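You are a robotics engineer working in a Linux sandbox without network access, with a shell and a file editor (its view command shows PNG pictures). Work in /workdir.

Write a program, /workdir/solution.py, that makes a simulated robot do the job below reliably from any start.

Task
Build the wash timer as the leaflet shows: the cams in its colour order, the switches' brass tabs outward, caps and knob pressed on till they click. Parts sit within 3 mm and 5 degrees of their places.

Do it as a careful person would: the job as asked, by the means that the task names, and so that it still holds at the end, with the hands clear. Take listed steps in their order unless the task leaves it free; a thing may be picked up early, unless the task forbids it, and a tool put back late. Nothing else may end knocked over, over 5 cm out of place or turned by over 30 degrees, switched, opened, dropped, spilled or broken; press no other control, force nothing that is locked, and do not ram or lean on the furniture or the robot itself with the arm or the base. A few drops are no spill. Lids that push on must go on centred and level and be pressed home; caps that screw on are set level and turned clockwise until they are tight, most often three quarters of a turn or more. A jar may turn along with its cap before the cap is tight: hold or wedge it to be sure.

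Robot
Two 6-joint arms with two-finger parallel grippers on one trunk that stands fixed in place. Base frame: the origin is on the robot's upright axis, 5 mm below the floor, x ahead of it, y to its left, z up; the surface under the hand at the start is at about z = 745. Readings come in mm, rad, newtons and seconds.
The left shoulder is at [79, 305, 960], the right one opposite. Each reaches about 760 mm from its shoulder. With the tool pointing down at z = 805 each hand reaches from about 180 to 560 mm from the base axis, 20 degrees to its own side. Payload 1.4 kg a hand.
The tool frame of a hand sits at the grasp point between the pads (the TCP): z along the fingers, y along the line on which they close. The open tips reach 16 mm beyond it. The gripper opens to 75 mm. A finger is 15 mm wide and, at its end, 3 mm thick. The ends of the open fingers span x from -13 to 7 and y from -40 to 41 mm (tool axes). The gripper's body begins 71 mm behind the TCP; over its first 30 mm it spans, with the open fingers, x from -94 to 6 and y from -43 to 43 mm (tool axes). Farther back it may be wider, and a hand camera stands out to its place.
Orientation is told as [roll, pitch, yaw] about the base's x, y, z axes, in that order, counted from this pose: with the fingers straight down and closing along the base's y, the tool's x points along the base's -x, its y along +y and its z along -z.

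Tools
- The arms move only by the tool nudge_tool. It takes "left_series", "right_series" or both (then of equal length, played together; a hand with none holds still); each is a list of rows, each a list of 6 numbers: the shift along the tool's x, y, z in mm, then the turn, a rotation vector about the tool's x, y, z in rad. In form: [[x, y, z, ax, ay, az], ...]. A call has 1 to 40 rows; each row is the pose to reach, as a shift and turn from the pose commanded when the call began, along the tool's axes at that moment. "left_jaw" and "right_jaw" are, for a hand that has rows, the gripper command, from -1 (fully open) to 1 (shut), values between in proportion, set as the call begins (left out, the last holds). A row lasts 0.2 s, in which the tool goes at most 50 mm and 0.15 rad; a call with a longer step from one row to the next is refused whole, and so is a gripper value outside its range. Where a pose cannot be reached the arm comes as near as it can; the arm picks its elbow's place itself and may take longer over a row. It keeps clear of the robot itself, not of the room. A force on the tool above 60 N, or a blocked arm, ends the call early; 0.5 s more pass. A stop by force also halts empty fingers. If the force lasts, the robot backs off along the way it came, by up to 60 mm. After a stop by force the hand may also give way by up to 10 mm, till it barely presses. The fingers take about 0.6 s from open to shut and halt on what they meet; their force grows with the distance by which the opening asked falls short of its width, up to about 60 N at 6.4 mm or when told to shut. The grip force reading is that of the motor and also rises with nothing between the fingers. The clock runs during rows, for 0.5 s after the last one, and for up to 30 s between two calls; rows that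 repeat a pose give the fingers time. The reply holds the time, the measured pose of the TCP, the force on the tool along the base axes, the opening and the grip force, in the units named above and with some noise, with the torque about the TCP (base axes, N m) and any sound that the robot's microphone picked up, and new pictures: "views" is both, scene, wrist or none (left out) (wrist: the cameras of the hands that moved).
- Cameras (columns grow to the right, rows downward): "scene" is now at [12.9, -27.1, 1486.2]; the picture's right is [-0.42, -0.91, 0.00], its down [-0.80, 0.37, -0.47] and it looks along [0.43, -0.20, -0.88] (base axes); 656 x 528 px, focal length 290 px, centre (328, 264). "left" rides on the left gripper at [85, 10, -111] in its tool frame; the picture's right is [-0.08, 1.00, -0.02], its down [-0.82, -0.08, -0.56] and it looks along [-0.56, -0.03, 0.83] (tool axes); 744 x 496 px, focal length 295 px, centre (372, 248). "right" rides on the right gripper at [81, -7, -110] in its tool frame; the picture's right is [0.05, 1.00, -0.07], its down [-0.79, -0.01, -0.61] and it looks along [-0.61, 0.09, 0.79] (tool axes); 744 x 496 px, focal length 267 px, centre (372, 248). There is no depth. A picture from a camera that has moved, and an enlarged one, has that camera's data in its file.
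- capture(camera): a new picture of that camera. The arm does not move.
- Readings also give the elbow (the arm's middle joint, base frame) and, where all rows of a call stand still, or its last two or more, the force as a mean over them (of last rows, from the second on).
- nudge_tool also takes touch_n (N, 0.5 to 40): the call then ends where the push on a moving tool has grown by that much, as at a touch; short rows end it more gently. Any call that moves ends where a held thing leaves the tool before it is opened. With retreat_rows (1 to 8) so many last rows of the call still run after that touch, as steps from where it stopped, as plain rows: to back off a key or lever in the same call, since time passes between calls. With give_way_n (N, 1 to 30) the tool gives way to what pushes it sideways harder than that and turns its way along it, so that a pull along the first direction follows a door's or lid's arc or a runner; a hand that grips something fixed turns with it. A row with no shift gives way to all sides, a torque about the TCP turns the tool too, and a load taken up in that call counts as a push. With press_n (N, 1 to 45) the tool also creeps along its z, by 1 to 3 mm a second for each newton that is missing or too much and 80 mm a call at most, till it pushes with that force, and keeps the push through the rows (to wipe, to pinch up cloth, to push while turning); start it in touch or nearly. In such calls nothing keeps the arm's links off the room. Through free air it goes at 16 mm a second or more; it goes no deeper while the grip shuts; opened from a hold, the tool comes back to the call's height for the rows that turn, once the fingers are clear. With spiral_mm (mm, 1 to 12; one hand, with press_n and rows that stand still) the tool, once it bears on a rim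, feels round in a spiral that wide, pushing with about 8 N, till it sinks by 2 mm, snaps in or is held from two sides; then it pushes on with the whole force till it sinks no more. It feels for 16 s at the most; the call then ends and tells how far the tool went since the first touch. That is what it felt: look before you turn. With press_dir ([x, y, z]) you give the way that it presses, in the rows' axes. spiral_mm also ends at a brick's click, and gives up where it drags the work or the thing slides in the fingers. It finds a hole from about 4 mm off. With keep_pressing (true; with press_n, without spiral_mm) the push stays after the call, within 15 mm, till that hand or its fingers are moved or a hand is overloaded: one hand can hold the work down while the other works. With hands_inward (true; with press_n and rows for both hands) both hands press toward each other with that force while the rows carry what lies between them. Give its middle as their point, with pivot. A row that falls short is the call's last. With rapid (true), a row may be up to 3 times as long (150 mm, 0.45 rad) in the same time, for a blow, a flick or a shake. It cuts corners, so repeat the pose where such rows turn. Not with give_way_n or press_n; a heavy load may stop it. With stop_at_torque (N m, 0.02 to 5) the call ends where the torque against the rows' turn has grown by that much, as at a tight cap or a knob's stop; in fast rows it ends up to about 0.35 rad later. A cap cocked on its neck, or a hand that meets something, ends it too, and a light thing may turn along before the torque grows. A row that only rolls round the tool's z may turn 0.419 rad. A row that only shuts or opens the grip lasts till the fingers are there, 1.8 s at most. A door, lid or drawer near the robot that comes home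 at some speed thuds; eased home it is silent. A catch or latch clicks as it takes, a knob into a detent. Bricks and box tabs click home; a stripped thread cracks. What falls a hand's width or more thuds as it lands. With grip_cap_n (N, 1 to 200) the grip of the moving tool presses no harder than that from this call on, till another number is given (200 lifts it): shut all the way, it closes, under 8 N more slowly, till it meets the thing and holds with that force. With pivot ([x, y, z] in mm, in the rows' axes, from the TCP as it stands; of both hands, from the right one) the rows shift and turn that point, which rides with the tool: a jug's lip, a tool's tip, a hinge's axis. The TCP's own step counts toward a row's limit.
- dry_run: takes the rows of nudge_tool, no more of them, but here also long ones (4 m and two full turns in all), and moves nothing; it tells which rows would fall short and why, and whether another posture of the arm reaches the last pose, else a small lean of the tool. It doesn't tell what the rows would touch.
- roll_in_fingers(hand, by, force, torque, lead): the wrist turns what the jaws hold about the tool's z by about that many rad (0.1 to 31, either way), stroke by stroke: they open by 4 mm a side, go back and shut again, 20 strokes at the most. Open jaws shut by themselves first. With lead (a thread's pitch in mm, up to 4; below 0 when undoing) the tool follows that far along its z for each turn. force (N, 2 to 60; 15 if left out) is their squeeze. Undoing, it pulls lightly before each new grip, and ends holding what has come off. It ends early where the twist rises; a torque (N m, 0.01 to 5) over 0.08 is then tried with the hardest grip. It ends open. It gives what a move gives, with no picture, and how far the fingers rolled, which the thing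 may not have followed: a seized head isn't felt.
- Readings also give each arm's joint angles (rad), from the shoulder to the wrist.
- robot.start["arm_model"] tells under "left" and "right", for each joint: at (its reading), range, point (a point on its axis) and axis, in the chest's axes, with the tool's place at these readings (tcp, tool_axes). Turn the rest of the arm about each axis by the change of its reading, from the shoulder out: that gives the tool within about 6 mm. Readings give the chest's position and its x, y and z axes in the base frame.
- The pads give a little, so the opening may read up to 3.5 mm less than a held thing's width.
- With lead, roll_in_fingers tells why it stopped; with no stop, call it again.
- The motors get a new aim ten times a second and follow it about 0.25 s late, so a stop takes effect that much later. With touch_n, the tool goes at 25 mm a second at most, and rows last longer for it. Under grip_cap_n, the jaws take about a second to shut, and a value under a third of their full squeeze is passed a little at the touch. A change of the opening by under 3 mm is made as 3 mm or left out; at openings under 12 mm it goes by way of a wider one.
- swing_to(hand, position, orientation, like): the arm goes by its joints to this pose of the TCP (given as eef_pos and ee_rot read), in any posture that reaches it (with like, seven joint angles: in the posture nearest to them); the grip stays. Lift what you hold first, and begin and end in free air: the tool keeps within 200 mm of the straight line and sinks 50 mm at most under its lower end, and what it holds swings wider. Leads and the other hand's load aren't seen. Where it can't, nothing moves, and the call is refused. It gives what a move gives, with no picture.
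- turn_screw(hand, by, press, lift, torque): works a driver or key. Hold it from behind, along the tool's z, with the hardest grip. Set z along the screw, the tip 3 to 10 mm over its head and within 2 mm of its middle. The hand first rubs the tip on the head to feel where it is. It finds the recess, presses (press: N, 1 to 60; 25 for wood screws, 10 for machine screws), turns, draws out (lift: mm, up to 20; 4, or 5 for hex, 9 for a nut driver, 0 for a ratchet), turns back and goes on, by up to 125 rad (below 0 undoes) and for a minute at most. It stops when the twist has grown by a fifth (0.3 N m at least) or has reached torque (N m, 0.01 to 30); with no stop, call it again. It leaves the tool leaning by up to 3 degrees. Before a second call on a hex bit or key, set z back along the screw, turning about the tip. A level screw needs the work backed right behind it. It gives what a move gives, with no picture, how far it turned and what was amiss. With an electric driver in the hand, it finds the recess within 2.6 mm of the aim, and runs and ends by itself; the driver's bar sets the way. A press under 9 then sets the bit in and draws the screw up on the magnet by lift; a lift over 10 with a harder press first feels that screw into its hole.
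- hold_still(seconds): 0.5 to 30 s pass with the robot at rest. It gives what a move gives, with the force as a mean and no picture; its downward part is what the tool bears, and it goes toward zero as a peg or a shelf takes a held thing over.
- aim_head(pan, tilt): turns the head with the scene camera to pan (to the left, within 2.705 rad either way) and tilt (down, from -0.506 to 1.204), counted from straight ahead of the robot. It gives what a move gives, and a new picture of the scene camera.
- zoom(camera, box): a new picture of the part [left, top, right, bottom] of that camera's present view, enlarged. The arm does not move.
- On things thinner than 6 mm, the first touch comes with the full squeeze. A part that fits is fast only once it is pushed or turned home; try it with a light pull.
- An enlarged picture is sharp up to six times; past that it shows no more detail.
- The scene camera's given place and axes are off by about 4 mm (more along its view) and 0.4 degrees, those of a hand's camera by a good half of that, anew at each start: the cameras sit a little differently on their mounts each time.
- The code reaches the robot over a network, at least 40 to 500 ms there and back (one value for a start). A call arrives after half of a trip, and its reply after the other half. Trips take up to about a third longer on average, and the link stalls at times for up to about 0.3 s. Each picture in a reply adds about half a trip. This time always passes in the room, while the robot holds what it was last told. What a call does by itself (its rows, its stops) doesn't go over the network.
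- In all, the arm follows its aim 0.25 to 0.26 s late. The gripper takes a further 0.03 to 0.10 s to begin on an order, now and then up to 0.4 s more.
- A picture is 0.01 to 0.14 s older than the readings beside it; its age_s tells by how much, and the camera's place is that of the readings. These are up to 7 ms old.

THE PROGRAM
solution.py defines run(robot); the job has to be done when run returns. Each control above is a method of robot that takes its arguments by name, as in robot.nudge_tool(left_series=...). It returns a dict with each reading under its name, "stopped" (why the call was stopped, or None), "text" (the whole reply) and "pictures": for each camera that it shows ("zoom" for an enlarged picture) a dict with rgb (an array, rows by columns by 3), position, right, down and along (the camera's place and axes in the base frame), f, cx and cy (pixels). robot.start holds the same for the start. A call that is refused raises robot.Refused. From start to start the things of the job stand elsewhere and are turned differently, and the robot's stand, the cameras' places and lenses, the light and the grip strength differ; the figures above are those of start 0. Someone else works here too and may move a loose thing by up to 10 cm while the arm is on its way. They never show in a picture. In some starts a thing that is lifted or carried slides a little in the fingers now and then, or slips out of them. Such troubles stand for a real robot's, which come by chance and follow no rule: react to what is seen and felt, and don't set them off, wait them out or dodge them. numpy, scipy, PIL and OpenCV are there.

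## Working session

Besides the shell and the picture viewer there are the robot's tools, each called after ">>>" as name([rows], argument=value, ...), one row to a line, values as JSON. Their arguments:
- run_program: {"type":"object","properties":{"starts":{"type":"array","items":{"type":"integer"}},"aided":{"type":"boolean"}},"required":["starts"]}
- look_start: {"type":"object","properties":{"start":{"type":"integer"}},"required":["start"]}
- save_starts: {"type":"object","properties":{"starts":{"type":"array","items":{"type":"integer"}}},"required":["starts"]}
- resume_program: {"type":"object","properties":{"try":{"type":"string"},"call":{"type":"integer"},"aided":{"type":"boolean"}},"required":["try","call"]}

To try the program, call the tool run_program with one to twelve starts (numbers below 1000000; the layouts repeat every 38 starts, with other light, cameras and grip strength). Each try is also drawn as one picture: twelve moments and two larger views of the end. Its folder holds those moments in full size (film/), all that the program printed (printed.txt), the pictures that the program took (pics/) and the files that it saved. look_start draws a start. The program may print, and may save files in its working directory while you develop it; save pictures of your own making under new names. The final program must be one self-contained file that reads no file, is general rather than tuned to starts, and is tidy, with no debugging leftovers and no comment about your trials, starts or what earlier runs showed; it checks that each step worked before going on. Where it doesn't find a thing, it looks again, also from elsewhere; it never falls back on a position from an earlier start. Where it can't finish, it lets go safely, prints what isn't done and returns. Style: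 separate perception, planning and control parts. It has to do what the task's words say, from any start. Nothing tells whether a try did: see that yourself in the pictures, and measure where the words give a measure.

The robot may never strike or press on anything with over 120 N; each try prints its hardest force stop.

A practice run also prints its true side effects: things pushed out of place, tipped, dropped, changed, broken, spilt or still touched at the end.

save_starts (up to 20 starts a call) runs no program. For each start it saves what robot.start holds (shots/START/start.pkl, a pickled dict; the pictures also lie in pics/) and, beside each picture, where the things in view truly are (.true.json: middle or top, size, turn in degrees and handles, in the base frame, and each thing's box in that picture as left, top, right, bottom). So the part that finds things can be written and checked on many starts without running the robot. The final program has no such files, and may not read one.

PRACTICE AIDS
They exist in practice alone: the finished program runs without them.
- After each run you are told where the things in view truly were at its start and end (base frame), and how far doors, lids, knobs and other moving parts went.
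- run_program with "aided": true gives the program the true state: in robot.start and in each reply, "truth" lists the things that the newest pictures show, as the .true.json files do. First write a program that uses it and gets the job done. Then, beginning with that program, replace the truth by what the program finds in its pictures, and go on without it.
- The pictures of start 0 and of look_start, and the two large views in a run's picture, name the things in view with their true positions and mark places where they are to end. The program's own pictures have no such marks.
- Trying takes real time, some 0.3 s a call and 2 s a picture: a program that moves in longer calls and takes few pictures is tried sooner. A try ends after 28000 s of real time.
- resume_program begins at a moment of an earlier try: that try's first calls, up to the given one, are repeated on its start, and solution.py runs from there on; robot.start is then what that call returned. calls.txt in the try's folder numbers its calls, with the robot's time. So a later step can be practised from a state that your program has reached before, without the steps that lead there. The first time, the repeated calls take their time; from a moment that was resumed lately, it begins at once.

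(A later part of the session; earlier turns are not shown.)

```bash
cd /workdir && cat src/70_skills.py
```

```text
# ==================================================================================================
# CONTROL: what a hand does with the parts
# ==================================================================================================

@dataclass
class Held:
    part: Part
    grasp: Grasp
    pose: np.ndarray                              # of the part, in the tool frame

    @property
    def kind(self):
        return self.part.kind


class Hand:
    """An arm with its camera, and the part that it holds."""

    HOVER, CHAMFER = 7.0, 1.2
    DRAG_FORCE, TRAY_FORCE, LONGEST_DRAG = 3.5, 1.5, 90.0
    PRESS_FORCES = (6, 12, 19, 26, 32, 38, 43, 48, 53)
    SEARCH = [(0, 0), (0, 0), *polar(1.1, np.arange(4) * np.pi / 2),
              *polar(1.9, (np.arange(6) + 0.5) * np.pi / 3)]

    def __init__(self, link, side):
        self.arm = Arm(link, side)
        self.eye = HandEye(self.arm)
        self.held = None
        self.drift = np.zeros(3)                  # of a part as this hand saw it, from its known place

    def travel(self, world, tool, opening=None):
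        hang = 34 if self.held and self.held.kind is SPACER else 0
        self.arm.travel(tool, world.table + TRAVEL_HEIGHT + hang, opening)

    def calibrate(self, world):
        """Learns the arm's errors from views of the gearbox. Tells whether these agree."""
        arm, sightings = self.arm, []
        for joints in viewing_postures(arm.model, world, 10):
            self.travel(world, arm.model.tool(joints), FULL_OPENING)
            camera = self.eye.own_place(world.gearbox)
            if camera.score > 0.65:
                sightings.append((arm.joints, camera.pose))
                if len(sightings) in (1, 3):
                    arm.model, _ = arm.model.fitted_to(sightings)
        if len(sightings) < 6:
            return False
        arm.model, misses = arm.model.fitted_to(sightings)
        NOTE("calibrated", True, worst=misses, zeros=arm.model.zeros / DEG, mount=(arm.model.mount - arm.model.given_mount)[:3, 3])  # DEV
        NOTE("sightings", side=arm.side, sightings=sightings, mount=arm.model.given_mount)  # DEV
        return (misses < 5).sum() >= 6

    def search(self, world, tool, wanted):
        """Looks from a pose for missing parts on the table below."""
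        self.travel(world, tool, 0)
        area = tool[:2, 3] + np.array([[-140], [140]])
        view = self.eye.view(at_height(rectangle(*area.ravel()), world.table))
        SHOW("search", view, GEARBOX.shape, Match(world.gearbox, 0), area=area)  # DEV
        world.add_parts(view, wanted, area, np.full(3, 180.0))
        NOTE("search", True, at=tool[:2, 3], missing=[kind.name for kind in world.missing(wanted)], low=sorted((round(float(part.score), 2), part.kind.name, part.place.round().tolist()) for part in world.loose)[:2])  # DEV

    def find(self, world, part, tool_for):
        """A part's pose as this hand sees it. None if that calls for a new plan, and is noted."""
        model, seen = self.arm.model, self.eye.lying(part, 26, world.loose)
        NOTE("seen", True, d=difference(seen, part.pose) / [1, 1, 1, DEG, DEG, DEG])  # DEV
        if not part.kind.period:
            seen = turned(seen, UP * (yaw_of(part.pose) - yaw_of(seen)), seen[:3, 3])
        off, tool = difference(seen, part.pose), tool_for(seen)
        short = length(difference(model.tool(model.joints(tool)), tool)[:3]) > 1.5
        if abs(off[5]) > 8 * DEG or short and length(off[:3] - self.drift) > 3:
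            part.pose, self.drift = level_pose(*part.place, yaw_of(seen)), off[:3]
            return None
        self.drift = np.zeros(3)
        return seen

    def descend(self, tool, beyond):
        """Goes down to a pose, aiming a little beyond; comes up again if something is in the way."""
        self.arm.move(raised(tool, -beyond), speed=22, free=False)
        NOTE("down", True, miss=difference(tool, self.arm.tool) / [1, 1, 1, DEG, DEG, DEG])  # DEV
        if self.arm.tool[2, 3] > tool[2, 3] + 5:
            self.arm.move(raised(self.arm.tool, 30), free=False)
            raise Trouble("something is in the way of the fingers")

    def take(self, world, part, grasp):
        """Picks a part up. Tells whether it lay as planned; if not, it is left lying."""
        arm, kind, tips = self.arm, part.kind, grasp.height
        opening = widest_opening(world.obstacles([part]), part.pose @ grasp.pose, grasp.width)
        self.travel(world, raised(part.pose @ grasp.pose, 66 - tips / 2), opening)
        seen = self.find(world, part, lambda pose: pose @ grasp.pose)
        if seen is None:
            return False
        above = kind.height - tips + 8
        arm.move(raised(seen @ grasp.pose, 60 - tips / 2), raised(seen @ grasp.pose, above))
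        first = seen  # DEV
        seen = self.eye.lying(Part(kind, seen), 6, world.loose)
        NOTE("seen2", True, d=difference(seen, first) / [1, 1, 1, DEG, DEG, DEG], miss=difference(raised(seen @ grasp.pose, above), arm.tool) / [1, 1, 1, DEG, DEG, DEG])  # DEV
        arm.settle(raised(seen @ grasp.pose, above - 2), 3.0)
        self.descend(seen @ grasp.pose, 0.5 if tips else 2.5)
        self.shut_on(part, grasp, seen)
        arm.move(raised(arm.tool, 25))
        self.look_at_held()
        NOTE("taken", True, w=arm.opening, d=difference(self.held.pose, invert(grasp.pose)) / [1, 1, 1, DEG, DEG, DEG])  # DEV
        return True

    def shut(self, grasp):
        self.arm.grip(0)
        if not grasp.width - 8 < self.arm.opening < grasp.width + 2:
            self.arm.grip(self.arm.opening + 8)
            raise Trouble(f"the fingers missed the {grasp.kind.name}")

    def shut_on(self, part, grasp, pose):
        self.shut(grasp)
        pose = invert(self.arm.tool) @ pose
        self.held = Held(part, grasp, shifted(pose, [0, -pose[1, 3], 0]))

    def drag(self, world, drag):
        """Pulls a part along with the shut fingers pressed on it. Tells if it lay as planned."""
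        arm, part = self.arm, drag.part
        self.travel(world, raised(drag.tool(part.pose), 55), 0)
        seen = self.find(world, part, drag.tool)
        if seen is None:
            return False
        arm.move(raised(drag.tool(seen), 50), raised(drag.tool(seen), 16))
        seen = self.eye.lying(Part(part.kind, seen), 6, world.loose)
        arm.settle(raised(drag.tool(seen), 6), 2.0)
        arm.move(raised(drag.tool(seen), -4), speed=20, free=False)
        start, force = arm.tool, -self.DRAG_FORCE * UP
        arm.push(arm.joints, force)
        NOTE("pressed", True, miss=difference(arm.tool, drag.tool(seen)) / [1, 1, 1, DEG, DEG, DEG])  # DEV
        way = drag.way / np.ceil(length(drag.way) / self.LONGEST_DRAG - 0.01)
        arm.follow(arm.line(start, shifted(start, way), 30), free=False,
                   force=force + 0.4 * self.DRAG_FORCE * unit(way))
        arm.push(arm.joints, np.zeros(3))
        arm.move(raised(arm.tool, 55))
        return True

    def relocate(self, world, plan):
        """Carries the gearbox just clear of the table, or slides a tray over it."""
        arm, pose, opening = self.arm, plan.start, 36
        self.travel(world, raised(plan.tool(pose), 65), opening)
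        if plan.grasp.kind is GEARBOX:
            pose = self.eye.gearbox(pose, world.fitted, None, 15)
        arm.settle(raised(plan.tool(pose), 50), 3.0)
        arm.move(plan.tool(pose), speed=20, free=False)
        NOTE("down", True, miss=difference(plan.tool(pose), arm.tool) / [1, 1, 1, DEG, DEG, DEG])  # DEV
        self.shut(plan.grasp)
        end = plan.goal @ invert(plan.start) @ arm.tool
        try:
            if plan.grasp.kind is GEARBOX:
                arm.carry(end, 16)
            else:
                pull = self.TRAY_FORCE * unit(difference(end, arm.tool)[:3])
                arm.follow(arm.line(arm.tool, end, 25), free=False, force=pull)
            NOTE("slid", True, w=arm.opening, way=difference(plan.goal, plan.start) / [1, 1, 1, DEG, DEG, DEG], miss=difference(arm.tool, end) / [1, 1, 1, DEG, DEG, DEG])  # DEV
        finally:
            arm.grip(opening)
        arm.move(raised(arm.tool, 55), speed=40, free=False)

    def check_grip(self):
        if self.held and self.arm.opening < self.held.grasp.width - 8:
            name, self.held = self.held.kind.name, None
            raise Trouble(f"the {name} has slipped out")

    def look_at_held(self):
        self.check_grip()
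        self.held.pose = self.eye.held(self.held.kind, self.held.pose)

    def let_go(self, rise):
        self.arm.grip(self.held.grasp.opening)
        self.held = None
        self.arm.move(raised(self.arm.tool, rise), speed=40, free=False)

    def set_down(self, world, spot):
        """Sets the held part down at a spot, unless something lies there."""
        arm, held = self.arm, self.held
        self.travel(world, raised(spot, 62) @ invert(held.pose))
        self.look_at_held()
        world.reserved.append(footprint(held.kind, spot))
        if not self.eye.is_free(held, spot):
            raise Trouble("something lies where a part was to be set down")
        arm.move(raised(spot, 20) @ invert(held.pose))
        self.descend(spot @ invert(held.pose), 7)
        world.reserved.pop()
        pose = arm.tool @ held.pose
        held.part.pose = level_pose(*pose[:2, 3], spot[2, 3], yaw_of(pose))
        self.let_go(30)

    def put_back(self, world):
        """Lowers the held part where it was taken until it rests on something, and lets go."""
        tool = self.held.part.pose @ self.held.grasp.pose
        self.travel(world, raised(tool, 40))
        self.arm.move(raised(tool, -5), speed=20, free=False)
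        self.let_go(30)

    def aim(self, world, gearbox, entry):
        """Trims the wrist until lowering the shoulder alone brings the part to the entry.

        Gives the gearbox's pose and the shoulder's angle at the entry.
        """
        arm, held = self.arm, self.held
        lever = POST_X / 2 if held.kind is BRIDGE else PIN_Y if held.kind.period else 0
        for tolerance in (0.6, 0.6, 0.7, 0.8, 0.9, 1.0, np.inf):
            self.check_grip()
            gearbox = self.eye.gearbox(gearbox, world.fitted, held, 4)
            miss = difference(gearbox @ entry, arm.tool @ held.pose)
            if length(miss[3:]) > 7 * DEG or length(miss[:2]) > 15:
                raise Trouble(f"the {held.kind.name} cannot be lined up")
            jacobian = arm.model.jacobian(arm.joints, held.pose[:3, 3])[[0, 1, 2, 5]]
            step = np.zeros(6)
            step[[1, 3, 4, 5]] = np.linalg.solve(jacobian[:, [1, 3, 4, 5]], miss[[0, 1, 2, 5]])
            trim = step * [0, 0, 0, 1, 1, 1]
            NOTE("aim", True, miss=miss / [1, 1, 1, DEG, DEG, DEG], left=jacobian @ trim / [1, 1, 1, DEG], trim=trim[3:] / DEG)  # DEV
            if length(jacobian @ trim * [1, 1, 0, lever]) < tolerance:
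                break
            arm.follow([arm.joints + trim])
        return gearbox, arm.joints[1] + step[1]

    def thread(self, world, gearbox, seat, turn):
        """Brings the hovering part onto its shaft, pins or post. Gives the gearbox's pose."""
        arm, held = self.arm, self.held

        def nod(angle):
            step = (angle - arm.joints[1]) * np.eye(6)[1]
            arm.follow(np.linspace(arm.joints, arm.joints + step, 5)[1:], free=False)

        def offset():
            return (invert(gearbox) @ arm.tool @ held.pose)[:3, 3] - [seat.x, 0, seat.entry]

        drift = np.zeros(2)                       # of the part from where it is aimed
        for spot in self.SEARCH:
            entry = level_pose(*spot - drift + [seat.x, 0], seat.entry - self.CHAMFER, turn)
            gearbox, touch = self.aim(world, gearbox, entry)
            per_mm = -1 / arm.model.jacobian(arm.joints, held.pose[:3, 3])[2, 1]
            for depth in (5, 9):
                if offset()[2] > -4:
                    nod(touch + per_mm * depth)
                    NOTE("tap", True, depth=depth, at=offset())  # DEV
            self.look_at_held()
            gearbox = self.eye.gearbox(gearbox, world.fitted, held, 4)
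            NOTE("tapped", True, kind=held.kind.name, at=difference(invert(gearbox) @ arm.tool @ held.pose, level_pose(seat.x, 0, seat.entry, turn)) / [1, 1, 1, DEG, DEG, DEG], az=(invert(gearbox) @ arm.tool)[:2, 0])  # DEV
            if offset()[2] < -2.5 and length(offset()[:2]) < 5:
                return gearbox
            drift = np.clip(drift + 0.7 * (offset()[:2] - spot), -1.2, 1.2)
            nod(arm.joints[1] - per_mm * (self.HOVER - offset()[2]))
        raise Trouble(f"the {held.kind.name} does not go on")

    def put_on(self, world, seat, turn):
        """Puts the held part on its seat and lets go."""
        held, gearbox, clicks = self.held, world.gearbox, self.arm.link.clicks

        def tool_at(height):
            return gearbox @ level_pose(seat.x, 0, height, turn) @ invert(held.pose)

        self.travel(world, tool_at(SHAFT_TOP + 32))
        self.look_at_held()
        gearbox = self.eye.gearbox(gearbox, world.fitted, held, 15)
        NOTE("gearbox", True, d=difference(gearbox, world.gearbox) / [1, 1, 1, DEG, DEG, DEG])  # DEV
        world.gearbox = level_pose(*gearbox[:2, 3], world.table, yaw_of(gearbox))
        self.arm.move(tool_at(SHAFT_TOP + 24), tool_at(seat.entry + self.HOVER), speed=35)
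        gearbox = self.thread(world, gearbox, seat, turn)
        self.lower(gearbox, seat, turn, clicks)

    def lower(self, gearbox, seat, turn, clicks):
        """Takes the threaded part down to its seat, and lets go."""
        arm, held = self.arm, self.held
        height = (invert(gearbox) @ arm.tool @ held.pose)[2, 3]
        start, end = (gearbox @ level_pose(seat.x, 0, z, turn) @ invert(held.pose)
                      for z in (height, seat.z - 1))
        if seat.clicks:
            self.press(raised(arm.tool, -2), clicks)
        else:
            arm.follow(arm.line(start, end, 25), free=False)
        NOTE("lowered", True, at=difference(invert(gearbox) @ arm.tool @ held.pose, level_pose(seat.x, 0, seat.z, turn)) / [1, 1, 1, DEG, DEG, DEG])  # DEV
        self.let_go(max(30, SHAFT_TOP - 10 - seat.z))

    def press(self, tool, clicks):
        """Presses down from a pose, ever harder, until more than so many clicks have been heard."""
        arm = self.arm
        for force in self.PRESS_FORCES:
            heard = arm.link.clicks > clicks
            arm.push(arm.model.joints(tool), -UP * force)
            NOTE("press", True, f=force, at=difference(arm.tool, tool) / [1, 1, 1, DEG, DEG, DEG], F=np.array(arm.read("contact_force")))  # DEV
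            if heard or arm.link.clicks > clicks and force > 20:
                break
        arm.push(arm.joints, np.zeros(3))

    def press_on_top(self, world, top, offset, clicks):
        """Presses on a point with the ends of the shut fingers."""
        arm, tool = self.arm, pressing_pose(self.arm.model, top, offset)
        self.travel(world, raised(tool, 20), 0)
        arm.settle(raised(tool, 4), 1.2)
        arm.move(raised(tool, -4), speed=20, free=False)
        NOTE("ontop", True, miss=difference(tool, arm.tool) / [1, 1, 1, DEG, DEG, DEG], lean=180 - lean_of(tool) / DEG)  # DEV
        self.press(raised(arm.tool, -1), clicks)
        arm.move(raised(arm.tool, 30), free=False)

    def inspect(self, world, seat, move):
        """Looks at a seat from above it. Gives the gearbox's pose and the part's, if it is on."""
        tool = world.gearbox @ level_pose(seat.x, 0, SHAFT_TOP + 40, move.turn) @ move.grasp.pose
        for first_look in (True, False):
            off = difference(tool, self.arm.tool)
            if not first_look or length(off[:2]) > 20 or length(off[3:]) > 0.2:
                self.travel(world, tool, move.grasp.opening)
            try:
                gearbox = self.eye.gearbox(world.gearbox, world.fitted + [seat], None, 10)
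            except Trouble:
                continue
            match = self.eye.seated(gearbox, world.fitted, seat, move.turn)
            NOTE("seated", True, kind=seat.kind.name, score=match.score, at=difference(match.pose, level_pose(seat.x, 0, seat.z, move.turn)) / [1, 1, 1, DEG, DEG, DEG])  # DEV
            if match.score > 0.6 and match.pose[2, 3] > seat.z - PLATE / 2:
                return gearbox, match.pose
        raise Trouble(f"the {seat.kind.name} is not to be seen on its seat")

    def make_sure(self, world, seat, move, clicks):
        """Tells whether a part is home, square and, if it should, has clicked, after setting it right."""
        arm = self.arm
        for offset in (0, 2.5, -2.5, 5, None):
            gearbox, pose = self.inspect(world, seat, move)
            home = pose[2, 3] < seat.z + 2.5
            askew = seat.kind.period and abs(wrap(yaw_of(pose) - move.turn)) > 3.5 * DEG
            done = arm.link.clicks > clicks if seat.clicks else home and not askew
            if done or offset is None:
                return done
            if seat.clicks:
                top = apply(gearbox @ seat.pose, [0, 0, seat.kind.height + 1])
                self.press_on_top(world, top, offset, clicks)
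                arm.grip(move.grasp.opening)
            else:
                tool = gearbox @ level_pose(*pose[:3, 3], move.turn) @ move.grasp.pose
                arm.settle(raised(tool, seat.kind.height + 4), 2.0)
                arm.move(raised(tool, 1), speed=20, free=False)
                self.shut_on(move.part, move.grasp, gearbox @ pose)
                self.look_at_held()
                self.lower(gearbox, seat, move.turn, clicks)
```

```bash
cd /workdir; sed -n 1,360p src/50_planning.py
```

```text
# ==================================================================================================
# PLANNING
# ==================================================================================================

FULL_OPENING = 75.0
TIP = np.array([-3.5, 0.0, 16.0])                 # middle of the fingers' ends, in the tool frame
FINGER = np.array([[16, -10.5, 3, 3], [0, -24, 5, 5], [-15, -38, 6, 8], [-58, -80, 7, 24]], float)
"""Sections of a finger: z, least x, greatest x, thickness."""
TRAVEL_HEIGHT = 175.0                             # clears the gearbox
BASE_PLATE = (np.eye(4), rectangle(-120, -442, 170, 442), 905.0)      # of the robot, with a margin
TILTS = np.array([-30, -22, -12, 0, 10, 18, 26, 32, 37, 42]) * DEG
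AZIMUTHS = np.arange(24) * 15 * DEG
RIM_HANDLES = [level_pose(-132, 0, 0, np.pi / 2), level_pose(-80, -128, 0), level_pose(-80, 128, 0)]


@dataclass(eq=False)
class Seat:
    """Where a part belongs on the gearbox, and the height at which it meets its shaft or posts."""

    kind: Kind
    x: float
    z: float
    entry: float
    clicks: bool = False

    @property
    def pose(self):
        return level_pose(self.x, 0, self.z)


def assembly_steps(colours):
    """The leaflet's steps in their order."""
    seats = [Seat(RATCHET, 0, DECK, SHAFT_TOP)]
    for layer, colour in enumerate(colours):
        z = PLINTH + layer * PLATE
        seats += [Seat(SWITCH, PIN_X, z, PIN_TOP), Seat(CAMS[colour], 0, z, SHAFT_TOP)]
    top = DECK + PILLAR + PLATE
    seats += [Seat(SPACER, x, DECK, POST_TOP) for x in (POST_X, -POST_X)]
    seats += [Seat(BRIDGE, 0, DECK + PILLAR, SHAFT_TOP)]
    seats += [Seat(CAP, x, top, POST_TOP, clicks=True) for x in (POST_X, -POST_X)]
    return seats + [Seat(DIAL, 0, top, SHAFT_TOP), Seat(KNOB, 0, top + PLATE, SHAFT_TOP, True)]


class Obstacles:
    """Things in the way, each as a convex outline and the height of its top."""

    def __init__(self, blocks):
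        """A block is a pose, an outline in its frame and the top in its frame."""
        self.normals, self.offsets, self.tops = [], [], []
        for pose, outline, top in blocks:
            corners = apply(pose, at_height(outline, top))
            normals = polar(1, yaw_of(pose) + np.arange(12) * np.pi / 6)
            self.normals.append(normals)
            self.offsets.append((corners[:, :2] @ normals.T).max(0))
            self.tops.append(corners[:, 2].max())
        self.normals, self.offsets = np.array(self.normals), np.array(self.offsets)
        self.tops = np.array(self.tops)

    def distances(self, points, which=slice(None)):
        """Per obstacle and point, the distance as seen from above."""
        return (self.normals[which] @ points[:, :2].T - self.offsets[which, :, None]).max(1)

    def gaps(self, points, radii=0.0):
        """Per obstacle, how far it is from the nearest of some spheres; 20 stands for far."""
        near = (self.tops > points[:, 2].min() - 20) & (self.distances(points[:1])[:, 0] < 230)
        apart = np.maximum(self.distances(points, near), points[:, 2] - self.tops[near, None])
        gaps = np.full(len(near), 20.0)
        gaps[near] = (apart - radii).min(1, initial=20.0)
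        return gaps


@dataclass
class World:
    """What is known of the table and the things on it."""

    gearbox: np.ndarray
    leaflet: np.ndarray
    trays: list = field(default_factory=list)
    loose: list = field(default_factory=list)
    fitted: list = field(default_factory=list)
    reserved: list = field(default_factory=list)  # outlines within which nothing is set down
    known_table: np.ndarray = field(default_factory=lambda: np.zeros((0, 2)))   # seen to bear things

    @property
    def table(self):
        return self.gearbox[2, 3]

    def tray_outlines(self):
        return [footprint(TRAY, tray) for tray in self.trays]

    def part_outlines(self):
        return [footprint(part.kind, part.pose) for part in self.loose if part.sure]

    def parts_in(self, tray):
        return [part for part in self.loose if distance_to(footprint(TRAY, tray), part.place) < 0]

    def floor(self, point):
        in_tray = any(distance_to(outline, point) < 0 for outline in self.tray_outlines())
        return self.table + TRAY_FLOOR * in_tray

    def take_in(self, view, gearbox, wanted):
        """Notes where the gearbox, the trays and the missing parts are in a view from the head."""
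        self.gearbox = level_pose(*gearbox[:2, 3], self.table, yaw_of(gearbox))
        trays = find_trays(view, self.table, yaw_of(self.leaflet) + np.pi / 2)
        if len(trays) >= len(self.trays) + bool(self.loose):
            self.trays = sorted(trays, key=lambda tray: tray[1, 3])
        self.add_parts(view, wanted, WORK_AREA, view.colour(ring(gearbox, 125, 0)))

    def missing(self, wanted):
        return wanted - Counter(part.kind for part in self.loose if part.sure)

    def add_parts(self, view, wanted, area, white):
        """Notes those of the missing parts that a view shows."""
        taken = [footprint(GEARBOX, self.gearbox), *self.part_outlines()]
        taken += [apply(pose, at_height(outline, 0))[:, :2] for pose, outline, _ in
                  [*self.pegs(), (levelled(self.leaflet), rectangle(-260, 0, 260, 600), 0)]]
        found = find_parts(view, self.missing(wanted), area, self.table, white, taken)
        for part in found:
            part.pose = level_pose(*part.place[:2], self.floor(part.place), yaw_of(part.pose))
        self.loose = best_parts(self.loose + found, wanted)
        self.known_table = outline_of(np.vstack([self.known_table, footprint(GEARBOX, self.gearbox),
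                                                 *self.tray_outlines(), *self.part_outlines()]))

    def pegs(self):
        return [(tray, peg, TRAY_RIM + 1) for tray in self.trays[:1] for peg in TRAY_PEGS]

    def obstacles(self, without=(), seat=None):
        """Everything but the given parts and the shaft, pins or post of a seat; loose parts first."""
        things = [(part.kind, part.pose) for part in self.loose if part not in without]
        things += [(each.kind, self.gearbox @ each.pose) for each in self.fitted]
        blocks = [(pose, footprint(kind, np.eye(4)), kind.height) for kind, pose in things]
        blocks += [(self.gearbox, prism.outline, prism.z1 + 1) for prism in GEARBOX.shape
                   if prism.planes is not None and not (
                       seat and prism.z1 > 60 and abs(prism.outline[:, 0].mean() - seat.x) < 1)]
        sides = np.stack([RIM.outline, np.roll(RIM.outline, 1, 0)], 1)
        blocks += [(tray, np.vstack([1.015 * side, 0.985 * side]), TRAY_RIM)
                   for tray in self.trays for side in sides] + self.pegs()
        blocks += [(levelled(self.leaflet), rectangle(-220, back - 10, 220, 200),
                    (back + 25) * np.tan(LEAFLET_LEAN)) for back in range(0, 150, 25)]
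        return Obstacles([*blocks, BASE_PLATE])


def hand_solids(opening):
    """Corners of the convex pieces of the hand, in the tool frame."""
    pieces = [[[x, y, z] for x in (-95, 8) for y in (-80, 80) for z in (-58, -200)]]
    for sign in (-1, 1):
        for sections in zip(FINGER + [1.5, 0, 0, 0], FINGER[1:]):
            pieces.append([[x, sign * (opening / 2 + y), z] for z, x0, x1, thick in sections
                           for x in (x0 - 1.5, x1 + 1.5) for y in (-1, 1.5 * thick + 1)])
    return np.array(pieces)


def hand_spheres():
    """Small spheres that cover the shut hand: centres, radii, and the way each moves on opening."""
    spheres = []
    for z in (16, 13, 10, 6, 2, -3, -9, -16, -24, -34, -46):
        x0, x1, thick = (np.interp(-z, -FINGER[:, 0], FINGER[:, k]) for k in (1, 2, 3))
        x0 -= np.interp(-z, [-16, 3], [2, 15])    # the backs of the fingers need more room
        spheres += [[x, sign * y, z, (16 - z) / 15, sign] for x in np.linspace(x0, x1, 7)
                    for y in (0, thick) for sign in (-1, 1)]
    spheres += [[x, y, -80, 9, 0] for x in np.linspace(-88, 0, 6) for y in np.linspace(-60, 60, 7)]
    spheres += [[x, 0, -118, 12, 0] for x in (0, 20, 40, 60)]
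    spheres += [[x, y, z, 6, 0] for x, z in ((80, -112), (98, -100), (111, -115), (98, -132))
                for y in (-20, 0, 20)]
    spheres += [[-44, 0, z, 42, 0] for z in (-135, -170, -210)]
    spheres = np.array(spheres, float)
    return spheres[:, :3], spheres[:, 3], np.outer(spheres[:, 4], [0, 0.5, 0])


HAND_CENTRES, HAND_RADII, HAND_OPENS = hand_spheres()


def hand_gaps(obstacles, tool, opening):
    return obstacles.gaps(apply(tool, HAND_CENTRES + HAND_OPENS * opening), HAND_RADII)


def hand_clearance(obstacles, tool, opening):
    return hand_gaps(obstacles, tool, opening).min()


def tool_pose(spot, azimuth, tilt):
    """The fingers' ends at a spot, pointing down and by tilt towards the azimuth."""
    rotation = rot_z(azimuth) @ rot_y(np.pi - tilt)
    bite = TIP + [min(5.5, 9 * tilt), 0, 0]       # tilted fingers bite with their low corner
    lowest = min((rotation @ [x, 0, TIP[2]])[2] for x in FINGER[0, 1:3])
    return make_pose(rotation, np.asarray(spot, float) - [*(rotation @ bite)[:2], lowest])


def grip_of(kind, azimuth):
    """The height at which the fingers' ends take a thing from this azimuth, and its width."""
    if kind in (SWITCH, BRIDGE, TRAY) and abs(wrap(azimuth, np.pi)) > DEG:
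        return None
    return {SWITCH: (0, 44), BRIDGE: (0, 34), RATCHET: (0, 50), DIAL: (0, 56), SPACER: (34, 16),
            CAP: (2.5, 16), KNOB: (4, 30), GEARBOX: (0, 10), TRAY: (6, 4)}.get(kind, (0, 46))


@dataclass
class Grasp:
    side: str
    kind: Kind
    tilt: float
    azimuth: float                                # in the part's frame

    @property
    def pose(self):
        """The tool in the part's frame."""
        return tool_pose(UP * self.height, self.azimuth, self.tilt)

    @property
    def height(self):
        return grip_of(self.kind, self.azimuth)[0]

    @property
    def width(self):
        return grip_of(self.kind, self.azimuth)[1]

    @property
    def opening(self):
        return self.width + 8

    def likeness(self):
        """By side, tilt and azimuth: how like this one each grasp is, from 0 to 1."""
        apart = np.hypot(2 * (TILTS[:, None] - self.tilt), wrap(AZIMUTHS - self.azimuth))
        return np.array([(side == self.side) * np.exp(-(apart / 0.5) ** 2) for side in SIDES])


def posture_cost(model, tool):
    """Infinite where an arm cannot take a pose, and high where it barely can."""
    margin = model.margin(tool)
    return np.inf if margin < 4 * DEG else max(0.0, 1 - margin / (20 * DEG)) ** 2


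def cramp(obstacles, tool, grasp):
    """High where the fingers have little room; infinite if they would pinch something else too."""
    room = hand_clearance(obstacles, tool, grasp.opening)
    if room < -1 or room < 5 and hand_clearance(obstacles, tool, grasp.width) < 0.5:
        return np.inf
    return 2 * max(0.0, 1 - room / 4) ** 2 + 3 * max(0.0, 1 - room)


def grasp_costs(models, kind, pose, obstacles, rise=0.0):
    """Cost of each grasp (by side, tilt and azimuth) of a part at a pose and up to rise above."""
    costs = np.full((len(SIDES), len(TILTS), len(AZIMUTHS)), np.inf)
    for (row, column), _ in np.ndenumerate(costs[0]):
        if grip_of(kind, AZIMUTHS[column]):
            grasp = Grasp("", kind, TILTS[row], AZIMUTHS[column])
            tool = pose @ grasp.pose
            reach = [max(posture_cost(models[side], raised(tool, z)) for z in {0, rise})
                     for side in SIDES]
            if min(reach) < np.inf:
                costs[:, row, column] = (np.array(reach) + 2 * (grasp.tilt - 0.1) ** 2
                                         + cramp(obstacles, raised(tool, 3), grasp))
    return costs


def fitting_costs(models, world, seat, without=()):
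    """Cost of each grasp for putting a part on its seat, which a steep tilt makes harder."""
    steep = np.maximum(0, np.abs(TILTS[:, None] / DEG - 5) - 5) ** 2 / 70
    return steep + grasp_costs(models, seat.kind, world.gearbox @ seat.pose,
                               world.obstacles(without, seat), seat.entry - seat.z + 10)


def grasp_at(kind, costs):
    side, row, column = np.unravel_index(costs.argmin(), costs.shape)
    return Grasp(SIDES[side], kind, TILTS[row], AZIMUTHS[column])


def by_turn(costs):
    """Costs of grasps for each of the turns of the part that the azimuths give."""
    return np.stack([np.roll(costs, -turn, -1) for turn in range(len(AZIMUTHS))])


@cache
def rim_of(kind):
    """Points round the foot of a part."""
    return at_height(along_outline(footprint(kind, np.eye(4)), 6)[0], 1)


def remoteness(points, side):
    """How far points on the table are from the distance at which an arm works best."""
    return np.abs(length(points - SHOULDERS[side][:2]) - 360)


def free_spots(world, part, obstacles, count=4):
    """Places to set a part down for either arm or for both, with the turns in which it fits."""
    grid = np.stack(np.meshgrid(*(np.arange(*limits, 15) for limits in WORK_AREA.T)), -1)
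    grid = grid[distance_to(world.known_table, grid) < -25]
    room = np.min([*obstacles.distances(grid), *(distance_to(area, grid) for area in world.reserved)],
                  0) - grip_of(part.kind, 0)[1] / 2
    grid, room = grid[room > 14], room[room > 14]
    left, right = (remoteness(grid, side) for side in SIDES)
    rim = rim_of(part.kind)[:, :2]
    spots = []
    for effort in (np.maximum(left, right), left + right / 3, right + left / 3):
        wanted = len(spots) + count
        for spot in grid[np.argsort(effort + 4 * np.maximum(0, 30 - room))]:
            if len(spots) < wanted and all(length(spot - pose[:2, 3]) > 45 for pose, _ in spots):
                rims = [spot + rim @ rot_z(turn)[:2, :2].T for turn in AZIMUTHS]
                fits = [obstacles.distances(each).min() > 9
                        and distance_to(world.known_table, each).max() < 10 for each in rims]
                if any(fits):
                    spots.append((level_pose(*spot, world.floor(spot)), np.array(fits)))
    return spots


def resting_place(models, world, held):
    """A free place at which a hand can set down what it holds."""
    obstacles, grasp = world.obstacles([held.part]), held.grasp
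    poses = [spot @ level_pose(0, 0, 0, turn)
             for spot, fits in free_spots(world, held.part, obstacles) for turn in AZIMUTHS[fits]]

    def cost(pose):
        tool = pose @ invert(held.pose)
        return (posture_cost(models[grasp.side], tool)
                + max(0, 4 - hand_clearance(obstacles, raised(tool, 3), grasp.opening)))

    return min([*poses, held.part.pose], key=cost)


@dataclass
class Move:
    """Take a part with a grasp, and fit it in a turn or else set it down at a stopover."""

    cost: float
    part: Part
    grasp: Grasp
    turn: float = 0.0
    stopover: np.ndarray = None

    @property
    def side(self):
        return self.grasp.side


class Routes:
    """The cheapest ways of one kind of part to its seat, with stopovers to change grip or hand."""

    STOPOVER_COST = 2.0

    def __init__(self, models, world, part, seat, penalties):
        self.models, self.world, self.part, self.kind = models, world, part, part.kind
        self.obstacles = world.obstacles([part])
        self.taking = grasp_costs(models, self.kind, part.pose, self.obstacles) + penalties
        self.fitting = by_turn(fitting_costs(models, world, seat, [part]))
        self.fitting[np.abs(wrap(AZIMUTHS, self.kind.period or AZIMUTHS[1])) > DEG] = np.inf
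        self.spots, self.setting_down = [], np.full((1, *self.fitting.shape), np.inf)

    def add_stopovers(self):
        self.spots = free_spots(self.world, self.part, self.obstacles)
        if not self.spots:
            return
        stand_in = CAMS["red"] if self.kind in (SWITCH, BRIDGE) else self.kind
        there = np.stack([by_turn(grasp_costs(self.models, stand_in, pose, self.obstacles))
                          for pose, _ in self.spots])
        there[~np.stack([fits for _, fits in self.spots])] = np.inf
        there[..., [not grip_of(self.kind, azimuth) for azimuth in AZIMUTHS]] = np.inf
        for _ in range(3):
            onward = (2 * there + self.from_hand()).min((2, 3, 4), keepdims=True)
```

```bash
cd /workdir && sed -n 360,700p src/50_planning.py; cat dev/t4.py; ls tmp/x*.pkl
```

```text
            onward = (2 * there + self.from_hand()).min((2, 3, 4), keepdims=True)
            self.setting_down = there + onward + self.STOPOVER_COST

    def from_hand(self):
        return np.minimum(self.fitting.min(0), self.setting_down.min((0, 1)))

    def first_move(self, aside=False):
        """The first move on the cheapest way; with aside, on one that begins with a stopover."""
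        at_best = self.taking.min() + self.fitting.min() + self.STOPOVER_COST
        if aside or (self.taking + self.from_hand()).min() > at_best:
            self.add_stopovers()
        if aside:
            self.fitting[:] = np.inf
        costs = self.taking + self.from_hand()
        choice = (..., *np.unravel_index(costs.argmin(), costs.shape))
        fitting, setting_down = self.fitting[choice], self.setting_down[choice]
        move = Move(costs.min(), self.part, grasp_at(self.kind, costs), AZIMUTHS[fitting.argmin()])
        if setting_down.min() < fitting.min():
            spot, turn = np.unravel_index(setting_down.argmin(), setting_down.shape)
            move.stopover = self.spots[spot][0] @ level_pose(0, 0, 0, AZIMUTHS[turn])
        return move


@dataclass
class Drag:
    """Press the shut fingers on a flat part and pull it along, to bring it within reach."""

    cost: float
    part: Part
    side: str
    rotation: np.ndarray                          # of the tool
    handle: np.ndarray                            # where the fingers press, in the part's frame
    way: np.ndarray = None

    def tool(self, pose):
        """The tool's pose when the low corner of the fingers is on the part at this pose."""
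        corners = at_height(rectangle(FINGER[0, 1], -3, FINGER[0, 2], 3), TIP[2]) @ self.rotation.T
        low = corners[corners[:, 2] < corners[:, 2].min() + 1].mean(0)
        return make_pose(self.rotation, apply(pose, self.handle) - low)

    def trail(self, pose, way):
        """The part's poses every 5 mm of the way: it trails behind the fingers."""
        gyration = 0.9 * length(footprint(self.part.kind, np.eye(4))).mean()
        poses, step = [pose], 5 * unit(way)
        for _ in range(round(length(way) / 5)):
            lever = (poses[-1][:3, :3] @ self.handle) * [1, 1, 0]
            turn = np.cross(lever, step) / (gyration**2 + lever @ lever)
            poses.append(shifted(turned(poses[-1], turn, apply(poses[-1], self.handle)), step))
        return poses


def drag_starts(models, part, obstacles):
    """For each arm and each of a flat part's holes, or its near rim, the best way to press on it."""
    for side, model in models.items():
        outward = unit((part.place - SHOULDERS[side]) * [1, 1, 0])
        near_rim = -(grip_of(part.kind, 0)[1] / 2 - 11) * (outward @ part.pose[:3, :3])[:2]
        handles = {BRIDGE: [(-POST_X, 0), (0, 0), (POST_X, 0)], SWITCH: [(0, -PIN_Y), (0, PIN_Y)]}
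        for handle in handles.get(part.kind, [(0, 0), near_rim]):
            drags = []
            for swing, tilt, roll in product((-20, 0, 20), (-38, -25, -12, 10, *range(30, 51, 4)),
                                             range(-80, 81, 20)):
                rotation = (rot_z(np.arctan2(outward[1], outward[0]) + swing * DEG)
                            @ rot_y(np.pi - tilt * DEG) @ rot_z(roll * DEG))
                cost = (handle is near_rim) + (abs(swing) + abs(roll)) / 80 + min(1, abs(tilt - 30) / 20)
                drag = Drag(cost, part, side, rotation, np.r_[handle, PLATE])
                tool = drag.tool(part.pose)
                drag.cost += 2 * posture_cost(model, raised(tool, 15))
                if drag.cost < np.inf and hand_clearance(obstacles, tool, 0) > 3:
                    drags.append(drag)
            yield from sorted(drags, key=lambda drag: drag.cost)[:1]


def possible_drags(models, world, part):
    """Drags that keep clear of all fixed things, each with the poses that the part goes through."""
    fixed, pegs = world.obstacles(world.loose), Obstacles([*world.pegs(), BASE_PLATE])
    rim = rim_of(part.kind)
    core = rim * (1 - 5 / length(rim))[:, None]     # the ends may brush along a tray's rim

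    def gaps(pose):
        return np.r_[fixed.gaps(apply(pose, core)) - 3, pegs.gaps(apply(pose, rim)) * 3 - 24]

    allowed = np.minimum(gaps(part.pose), 0) - 2
    headings = at_height(polar(1, AZIMUTHS), 0)
    for start in drag_starts(models, part, fixed) if part.kind.height == PLATE else []:
        outward = (part.place - SHOULDERS[start.side]) * [1, 1, 0]
        for heading in headings[(headings @ unit(outward) < 0.3) | (length(outward) < 420)]:
            poses = start.trail(part.pose, 220 * heading)[::2]
            for count, pose in enumerate(poses):
                tool = start.tool(pose)
                if ((gaps(pose) < allowed).any() or hand_clearance(fixed, tool, 0) < 3
                        or distance_to(world.known_table, tool[:3, 3]) > 0
                        or posture_cost(models[start.side], tool) == np.inf):
                    break
                if count > 2 and count % 2:
                    yield replace(start, way=10 * count * heading), poses[:count + 1]


@dataclass
class Preparation:
    """Drags that make a part easy to take, with all poses of the part and of the hand on the way."""

    part: Part
    poses: list
    drags: list = field(default_factory=list)
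    hands: list = field(default_factory=list)     # pairs of a tool's pose and an opening
    blockers: list = field(default_factory=list)  # loose parts that have to make room
    cost: float = np.inf

    def then(self, drag, poses):
        return Preparation(self.part, self.poses + poses, [*self.drags, replace(drag, part=self.part)],
                           self.hands + [(drag.tool(pose), 0) for pose in poses])

    def swept(self):
        return np.vstack([apply(pose, rim_of(self.part.kind)) for pose in self.poses])

    def area(self):
        return outline_of(np.vstack([self.swept(), ring(self.hands[-1][0], 45, 0)]))

    def rate(self, models, world, fixed, everything):
        """Adds the grasp that is to follow, and works out the cost of it all."""
        costs = grasp_costs(models, self.part.kind, self.poses[-1], fixed)
        if costs.min() == np.inf:
            return
        grasp = grasp_at(self.part.kind, costs)
        self.hands = [*self.hands, (raised(self.poses[-1] @ grasp.pose, 3), grasp.opening)]
        others = [other for other in world.loose if other is not self.part]
        gaps = [everything.gaps(apply(pose, rim_of(self.part.kind))) for pose in self.poses]
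        touched = np.min(gaps, 0) < np.minimum(gaps[0] - 2, 7)
        touched |= np.min([hand_gaps(everything, *hand) for hand in self.hands], 0) < 3
        self.blockers = [other for other, hit in zip(others, touched) if hit]
        if self.drags or self.blockers:
            self.cost = (sum(1 + drag.cost + length(drag.way) / 150 for drag in self.drags)
                         + 3 * costs.min() + 2.5 * len(self.blockers))


def best_preparation(models, world, part):
    """The cheapest way to make a part easy to take, with as few drags as will do."""
    fixed, everything = world.obstacles(world.loose), world.obstacles([part])
    best = Preparation(part, [part.pose])
    frontier = [replace(best)]
    best.rate(models, world, fixed, everything)
    for _ in range(3):
        options = [each.then(*drag) for each in frontier
                   for drag in possible_drags(models, world, Part(part.kind, each.poses[-1]))]
        options.sort(key=lambda each: -remoteness(each.poses[-1][:2, 3], each.drags[-1].side))
        nearest_by_turn = {round(yaw_of(each.poses[-1]) / 0.3): each for each in options}
        frontier = [replace(each) for each in nearest_by_turn.values()]
        for option in options:
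            option.rate(models, world, fixed, everything)
        best = min([best, *options], key=lambda each: each.cost)
        if best.cost < np.inf:
            break
    return best


@dataclass
class Relocation:
    """Hold the gearbox by its shaft or a tray by its rim, and take it to another place."""

    cost: float
    grasp: Grasp
    handle: np.ndarray                            # where it is held, as a pose in its frame
    start: np.ndarray
    goal: np.ndarray

    @property
    def side(self):
        return self.grasp.side

    def tool(self, pose):
        return pose @ self.handle @ self.grasp.pose


def gearbox_goals(world):
    """Poses to which the gearbox has a clear way, each with a cost for how far off it is."""
    others = replace(world, gearbox=raised(world.gearbox, -500)).obstacles()

    def gaps(pose):
        return others.gaps(apply(pose, rim_of(GEARBOX)))

    allowed = np.minimum(gaps(world.gearbox) - 1, 15)
    shifts = [(0, 0), *(polar(distance, heading * DEG) for distance in (30, 60, 90, 125, 160)
                        for heading in range(120, 241, 20))]
    for shift, turn in product(shifts, (0, -0.4, 0.4, -0.8, 0.8)):
        goal = shifted(world.gearbox @ level_pose(0, 0, 0, turn), [*shift, 0])
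        on_table = distance_to(world.known_table, apply(goal, rim_of(GEARBOX))).max() < 10
        if on_table and all((gaps(pose) >= allowed).all() for pose in between(world.gearbox, goal, 8)):
            yield length(shift) / 150 + abs(turn) + (20 - gaps(goal).min()) / 10, goal


def gearbox_relocation(models, world, seats):
    """Where to take the gearbox so that the seats are easy to fill; None if that gains little."""
    firsts = {(seat.x, seat.kind is BRIDGE): k for k, seat in reversed(list(enumerate(seats)))}
    stack = max([76, *(seat.z + seat.kind.height for seat in world.fitted if seat.x == 0)])
    handle = level_pose(0, 0, stack + 3)
    on_corner = np.abs(np.abs(wrap(AZIMUTHS, np.pi)) - 30 * DEG) < 25 * DEG       # of the flat

    def effort(pose, cost=0.0, limit=np.inf):
        for k in firsts.values():
            if cost < limit:
                then = replace(world, gearbox=pose, fitted=world.fitted + seats[:k], loose=[])
                cost += min(fitting_costs(models, then, seats[k]).min(), 20)
        return cost

    def holding(pose):
        obstacles = replace(world, gearbox=pose).obstacles(seat=Seat(KNOB, 0, 0, 0))
        return grasp_costs(models, GEARBOX, pose @ handle, obstacles) + 2 * on_corner

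    best, limit, here = None, effort(world.gearbox) - 4, holding(world.gearbox)
    for cost, goal in sorted(gearbox_goals(world), key=lambda option: option[0]):
        cost = effort(goal, cost, limit)
        if cost < limit:
            costs = here + holding(goal)
            cost += costs.min() / 2
            if cost < limit:
                best, limit = Relocation(cost, grasp_at(GEARBOX, costs), handle, world.gearbox, goal), cost
    return best


def tray_slide(models, world, tray, goal):
    """The best way to slide a tray to a goal."""
    bare, plans = replace(world, trays=[]), []
    for handle in RIM_HANDLES:
        costs = (grasp_costs(models, TRAY, tray @ handle, bare.obstacles())
                 + grasp_costs(models, TRAY, goal @ handle, bare.obstacles(world.parts_in(tray))))
        plans.append(Relocation(costs.min(), grasp_at(TRAY, costs), handle, tray, goal))
    return cheapest(plans)


def slides_nearer(models, world, part):
    """Ways to bring the tray in which a part lies nearer to the arm on its side."""
    inward = min(((shoulder - part.place) * [1, 1, 0] for shoulder in SHOULDERS.values()), key=length)
    for tray, veer in product(world.trays, (0, -0.6, 0.6)):
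        if part in world.parts_in(tray) and length(inward) > 450:
            goal = shifted(tray, rot_z(veer) @ unit(inward) * 60)
            rim = apply(goal, rim_of(TRAY))
            others = replace(world, trays=[other for other in world.trays if other is not tray])
            if (others.obstacles(world.parts_in(tray)).distances(rim).min() > 8
                    and distance_to(world.known_table, rim).max() < 40):
                plan = tray_slide(models, world, tray, goal)
                yield replace(plan, cost=plan.cost + abs(veer))


def slides_home(models, world, homes):
    """Ways to put back those trays that have strayed from where they were."""
    for tray, home in product(world.trays, homes):
        off = difference(tray, home)
        if length(off[:2]) < 250 and (length(off[:2]) > 33 or abs(off[5]) > 18 * DEG):
            yield tray_slide(models, world, tray, home)


def cheapest(options):
    return min(options, key=lambda option: option.cost)


def next_action(models, world, seats, penalties, may_relocate):
    """What comes next on the way to filling the first of these seats."""
    seat = seats[0]
    parts = [part for part in world.loose if part.kind is seat.kind]
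    routes = [Routes(models, world, part, seat, penalties)
              for part in [part for part in parts if part.sure] or parts]
    if not routes:
        raise Trouble(f"the {seat.kind.name} is not in sight")
    fitting, taking = np.min([(each.fitting.min(), each.taking.min()) for each in routes], 0)
    if may_relocate and (fitting > 5 or not world.fitted):
        if relocation := gearbox_relocation(models, world, seats):
            return relocation
    if taking > 2.2:
        plan = cheapest(best_preparation(models, world, each.part) for each in routes)
        worthwhile = plan.cost < 3 * taking - 1
        if worthwhile and not plan.blockers:
            return plan.drags[0]
        for blocker in plan.blockers if worthwhile else []:
            cleared = replace(world, reserved=[*world.reserved, plan.area()])
            its_seat = next(each for each in seats if each.kind is blocker.kind)
            move = Routes(models, cleared, blocker, its_seat, penalties).first_move(aside=True)
            if move.cost < np.inf:
                return move
    action = cheapest(each.first_move() for each in routes)
    if action.cost == np.inf and may_relocate:
        action = cheapest([action, *slides_nearer(models, world, action.part)])
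    if action.cost == np.inf:
        raise Trouble(f"the {seat.kind.name} is out of reach")
    return action


def widest_opening(obstacles, tool, width):
    """How far to open the fingers round a part without meeting its neighbours."""
    return max((min(width + more, FULL_OPENING) for more in (16, 12, 8)),
               key=lambda opening: min(3, hand_clearance(obstacles, raised(tool, 3), opening)))


def pressing_pose(model, top, offset):
    """The most upright pose in which the shut fingers bear on a point, or this far beside it."""
    options = []
    for tilt, azimuth in product((2, 7, 12, 18, 25, 32, -6, -14), AZIMUTHS):
        rotation = rot_z(azimuth) @ rot_y(np.pi - tilt * DEG)
        bearing = TIP + [np.clip(1.3 * (tilt - 2), -6.5, 6.5) + offset, 0, 0]
        tool = make_pose(rotation, top - rotation @ bearing)
        roll = model.joints(tool)[5]
        options.append((abs(tilt - 2) / 8 + abs(roll) / 4 + posture_cost(model, raised(tool, 20)), tool))
    cost, tool = min(options, key=lambda option: option[0])
    if cost == np.inf:
        raise Trouble("the fingers cannot get on top of the part")
    return tool


def lookouts(model, world):
    """Poses from which a hand's camera sees the table under it, first along the robot's base plate."""
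    sign, obstacles = -model.ideal.sign, world.obstacles()
    tools = [tool_pose([x, sign * y, world.table + TRAVEL_HEIGHT + 10], sign * azimuth * DEG, 0)
             for x, y, azimuth in ((140, 530, 150), (260, 350, 90), (260, 130, -90),
                                   (370, 560, 40), (470, 330, 0), (440, 100, -25))]
    return [tool for tool in tools
            if posture_cost(model, tool) < np.inf and hand_clearance(obstacles, tool, 0) > 12]


def viewing_postures(model, world, count):
    """Joint angles at which a hand's camera sees the gearbox, as unlike each other as can be."""
    middle, obstacles = apply(world.gearbox, [0, 0, 60]), world.obstacles()
    postures = []
    for azimuth, tilt, height, across, down in product(
            AZIMUTHS, (-0.2, 0.15, 0.5), (175, 215), (-0.45, 0, 0.45), (-0.5, -0.2)):
        tool = tool_pose([0, 0, world.table + height], azimuth, tilt)
        camera = tool @ model.mount
        ray = camera[:3, :3] @ [across, down, 1]
        tool = shifted(tool, middle - camera[:3, 3] - ray * (middle[2] - camera[2, 3]) / ray[2])
        if model.margin(tool) > 8 * DEG and hand_clearance(obstacles, tool, FULL_OPENING) > 19:
            postures.append(model.joints(tool))
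    postures = [joints for joints in postures if joints[2] > 48 * DEG]
    if len(postures) < count:
        return []
    spread = np.array(postures) * [2, 1, 1, 1, 1.5, 0.6]
    chosen = [length(spread - spread.mean(0)).argmin()]
    while len(chosen) < count:
        chosen.append(length(spread[:, None] - spread[chosen]).min(1).argmax())
    return [postures[k] for k in chosen[:1] + sorted(chosen[1:], key=lambda k: spread[k, 5])]
exec(open('dev/dv.py').read())
ALL=[*CAMS.values(),RATCHET,DIAL,SWITCH,BRIDGE,SPACER,CAP,KNOB];K={k.name:k for k in ALL}
M={s:ArmModel(Kinematics(s),np.eye(4)) for s in SIDES}
def set_loose(w,parts):
    w.loose=parts
    for p in parts: p.pose=level_pose(*p.place[:2],w.floor(p.place),yaw_of(p.pose))
    w.known_table=outline_of(np.vstack([footprint(GEARBOX,w.gearbox),*w.tray_outlines(),*w.part_outlines()]))
def world(s):
    G,lf,tr,parts=pickle.load(open('tmp/worlds.pkl','rb'))[s%100]
    A=np.eye(4)
    if s>=100:
        g=np.random.default_rng(s);A=shifted(turned(A,UP*g.uniform(-.12,.12),G[:3,3]),[g.uniform(-20,20),g.uniform(-40,40),0])
        for _ in range(20):
            H=G@level_pose(0,0,0,g.uniform(0,7))
            if min(distance_to(footprint(TRAY,t),apply(H,rim_of(GEARBOX))).min() for t in tr)>15: G=H;break
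    w=World(levelled(A@G),A@lf,sorted((A@t for t in tr),key=lambda t:t[1,3]));set_loose(w,[Part(K[n],levelled(A@p),1) for n,p in parts])
    if s>=100:
        for p in w.loose:
            if p.kind is not BRIDGE: p.pose=p.pose@level_pose(0,0,0,g.uniform(0,7))
    return w
def disturb(w,p,g):
    o=w.obstacles([p])
    for _ in range(200):
        d=polar(g.uniform(30,100),g.uniform(0,7));q=shifted(p.pose@level_pose(0,0,0,g.uniform(-.5,.5)),[*d,0]);q[2,3]=w.floor(q[:3,3])
        if o.distances(apply(q,rim_of(p.kind))).min()>3 and distance_to(w.known_table,q[:3,3])<20 and q[2,3]==p.pose[2,3]: p.pose=q;return
if __name__=='__main__' and 't4' in sys.argv[0]:
  for s in map(int,sys.argv[1:]):
    w=world(s);t=time.time();out=[];g=np.random.default_rng(s)
    if s>=100: M={k:ArmModel(Kinematics(k),np.eye(4),g.normal(0,.7,24)) for k in SIDES}
    seats=assembly_steps('red white blue yellow green orange'.split())
    while seats:
        seat=seats[0];o=seat.kind.name[:3]+':';part=None
        if s>=200 and g.random()<.3: disturb(w,[p for p in w.loose if p.kind is seat.kind][0],g)
        for i in range(12):
            try: m=next_action(M,w,seats,0,True)
            except Trouble:
                o+='XXX';pickle.dump((w.gearbox,w.leaflet,w.trays,[(p.kind.name,p.pose) for p in w.loose],w.known_table,len(w.fitted)),open(f'tmp/x{s}_{len(w.fitted)}.pkl','wb'));break
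            if isinstance(m,Relocation):
                d=difference(m.goal,m.start);o+='(SLIDE%s %d %d t%d)'%(m.side[0],length(d[:3]),d[5]/DEG,m.grasp.tilt/DEG)
                if m.grasp.kind is GEARBOX: w.gearbox=m.goal;continue
                for p in w.parts_in(m.start): p.pose=m.goal@invert(m.start)@p.pose
                o+='TRAY';w.trays=[m.goal if t is m.start else t for t in w.trays];continue
            if isinstance(m,Drag):
                o+='(d%s%d t%d)'%(m.side[0],length(m.way),180-lean_of(m.rotation)/DEG);m.part.pose=m.trail(m.part.pose,m.way/np.ceil(length(m.way)/90-.01))[-1];continue
            o+=('%s%d' if m.part.kind is seat.kind else '['+m.part.kind.name[:3]+'%s%d]')%(m.side[0].upper(),round(m.grasp.tilt/DEG))+'!'*int(m.cost>6.5)
            if m.stopover is None: part=m.part;break
            m.part.pose=m.stopover
        else: o+='LOOP'
        if any(c in o for c in '([X!') or abs(m.grasp.tilt)>.4: out.append(o)
        w.loose.remove(part or [p for p in w.loose if p.kind is seat.kind][0]);w.fitted.append(seats.pop(0))
    print(s,round(time.time()-t),' '.join(out),flush=True)
tmp/x210_15.pkl
tmp/x210_19.pkl
tmp/x21_11.pkl
tmp/x221_11.pkl
tmp/x223_4.pkl
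tmp/x225_11.pkl
tmp/x26_17.pkl
```

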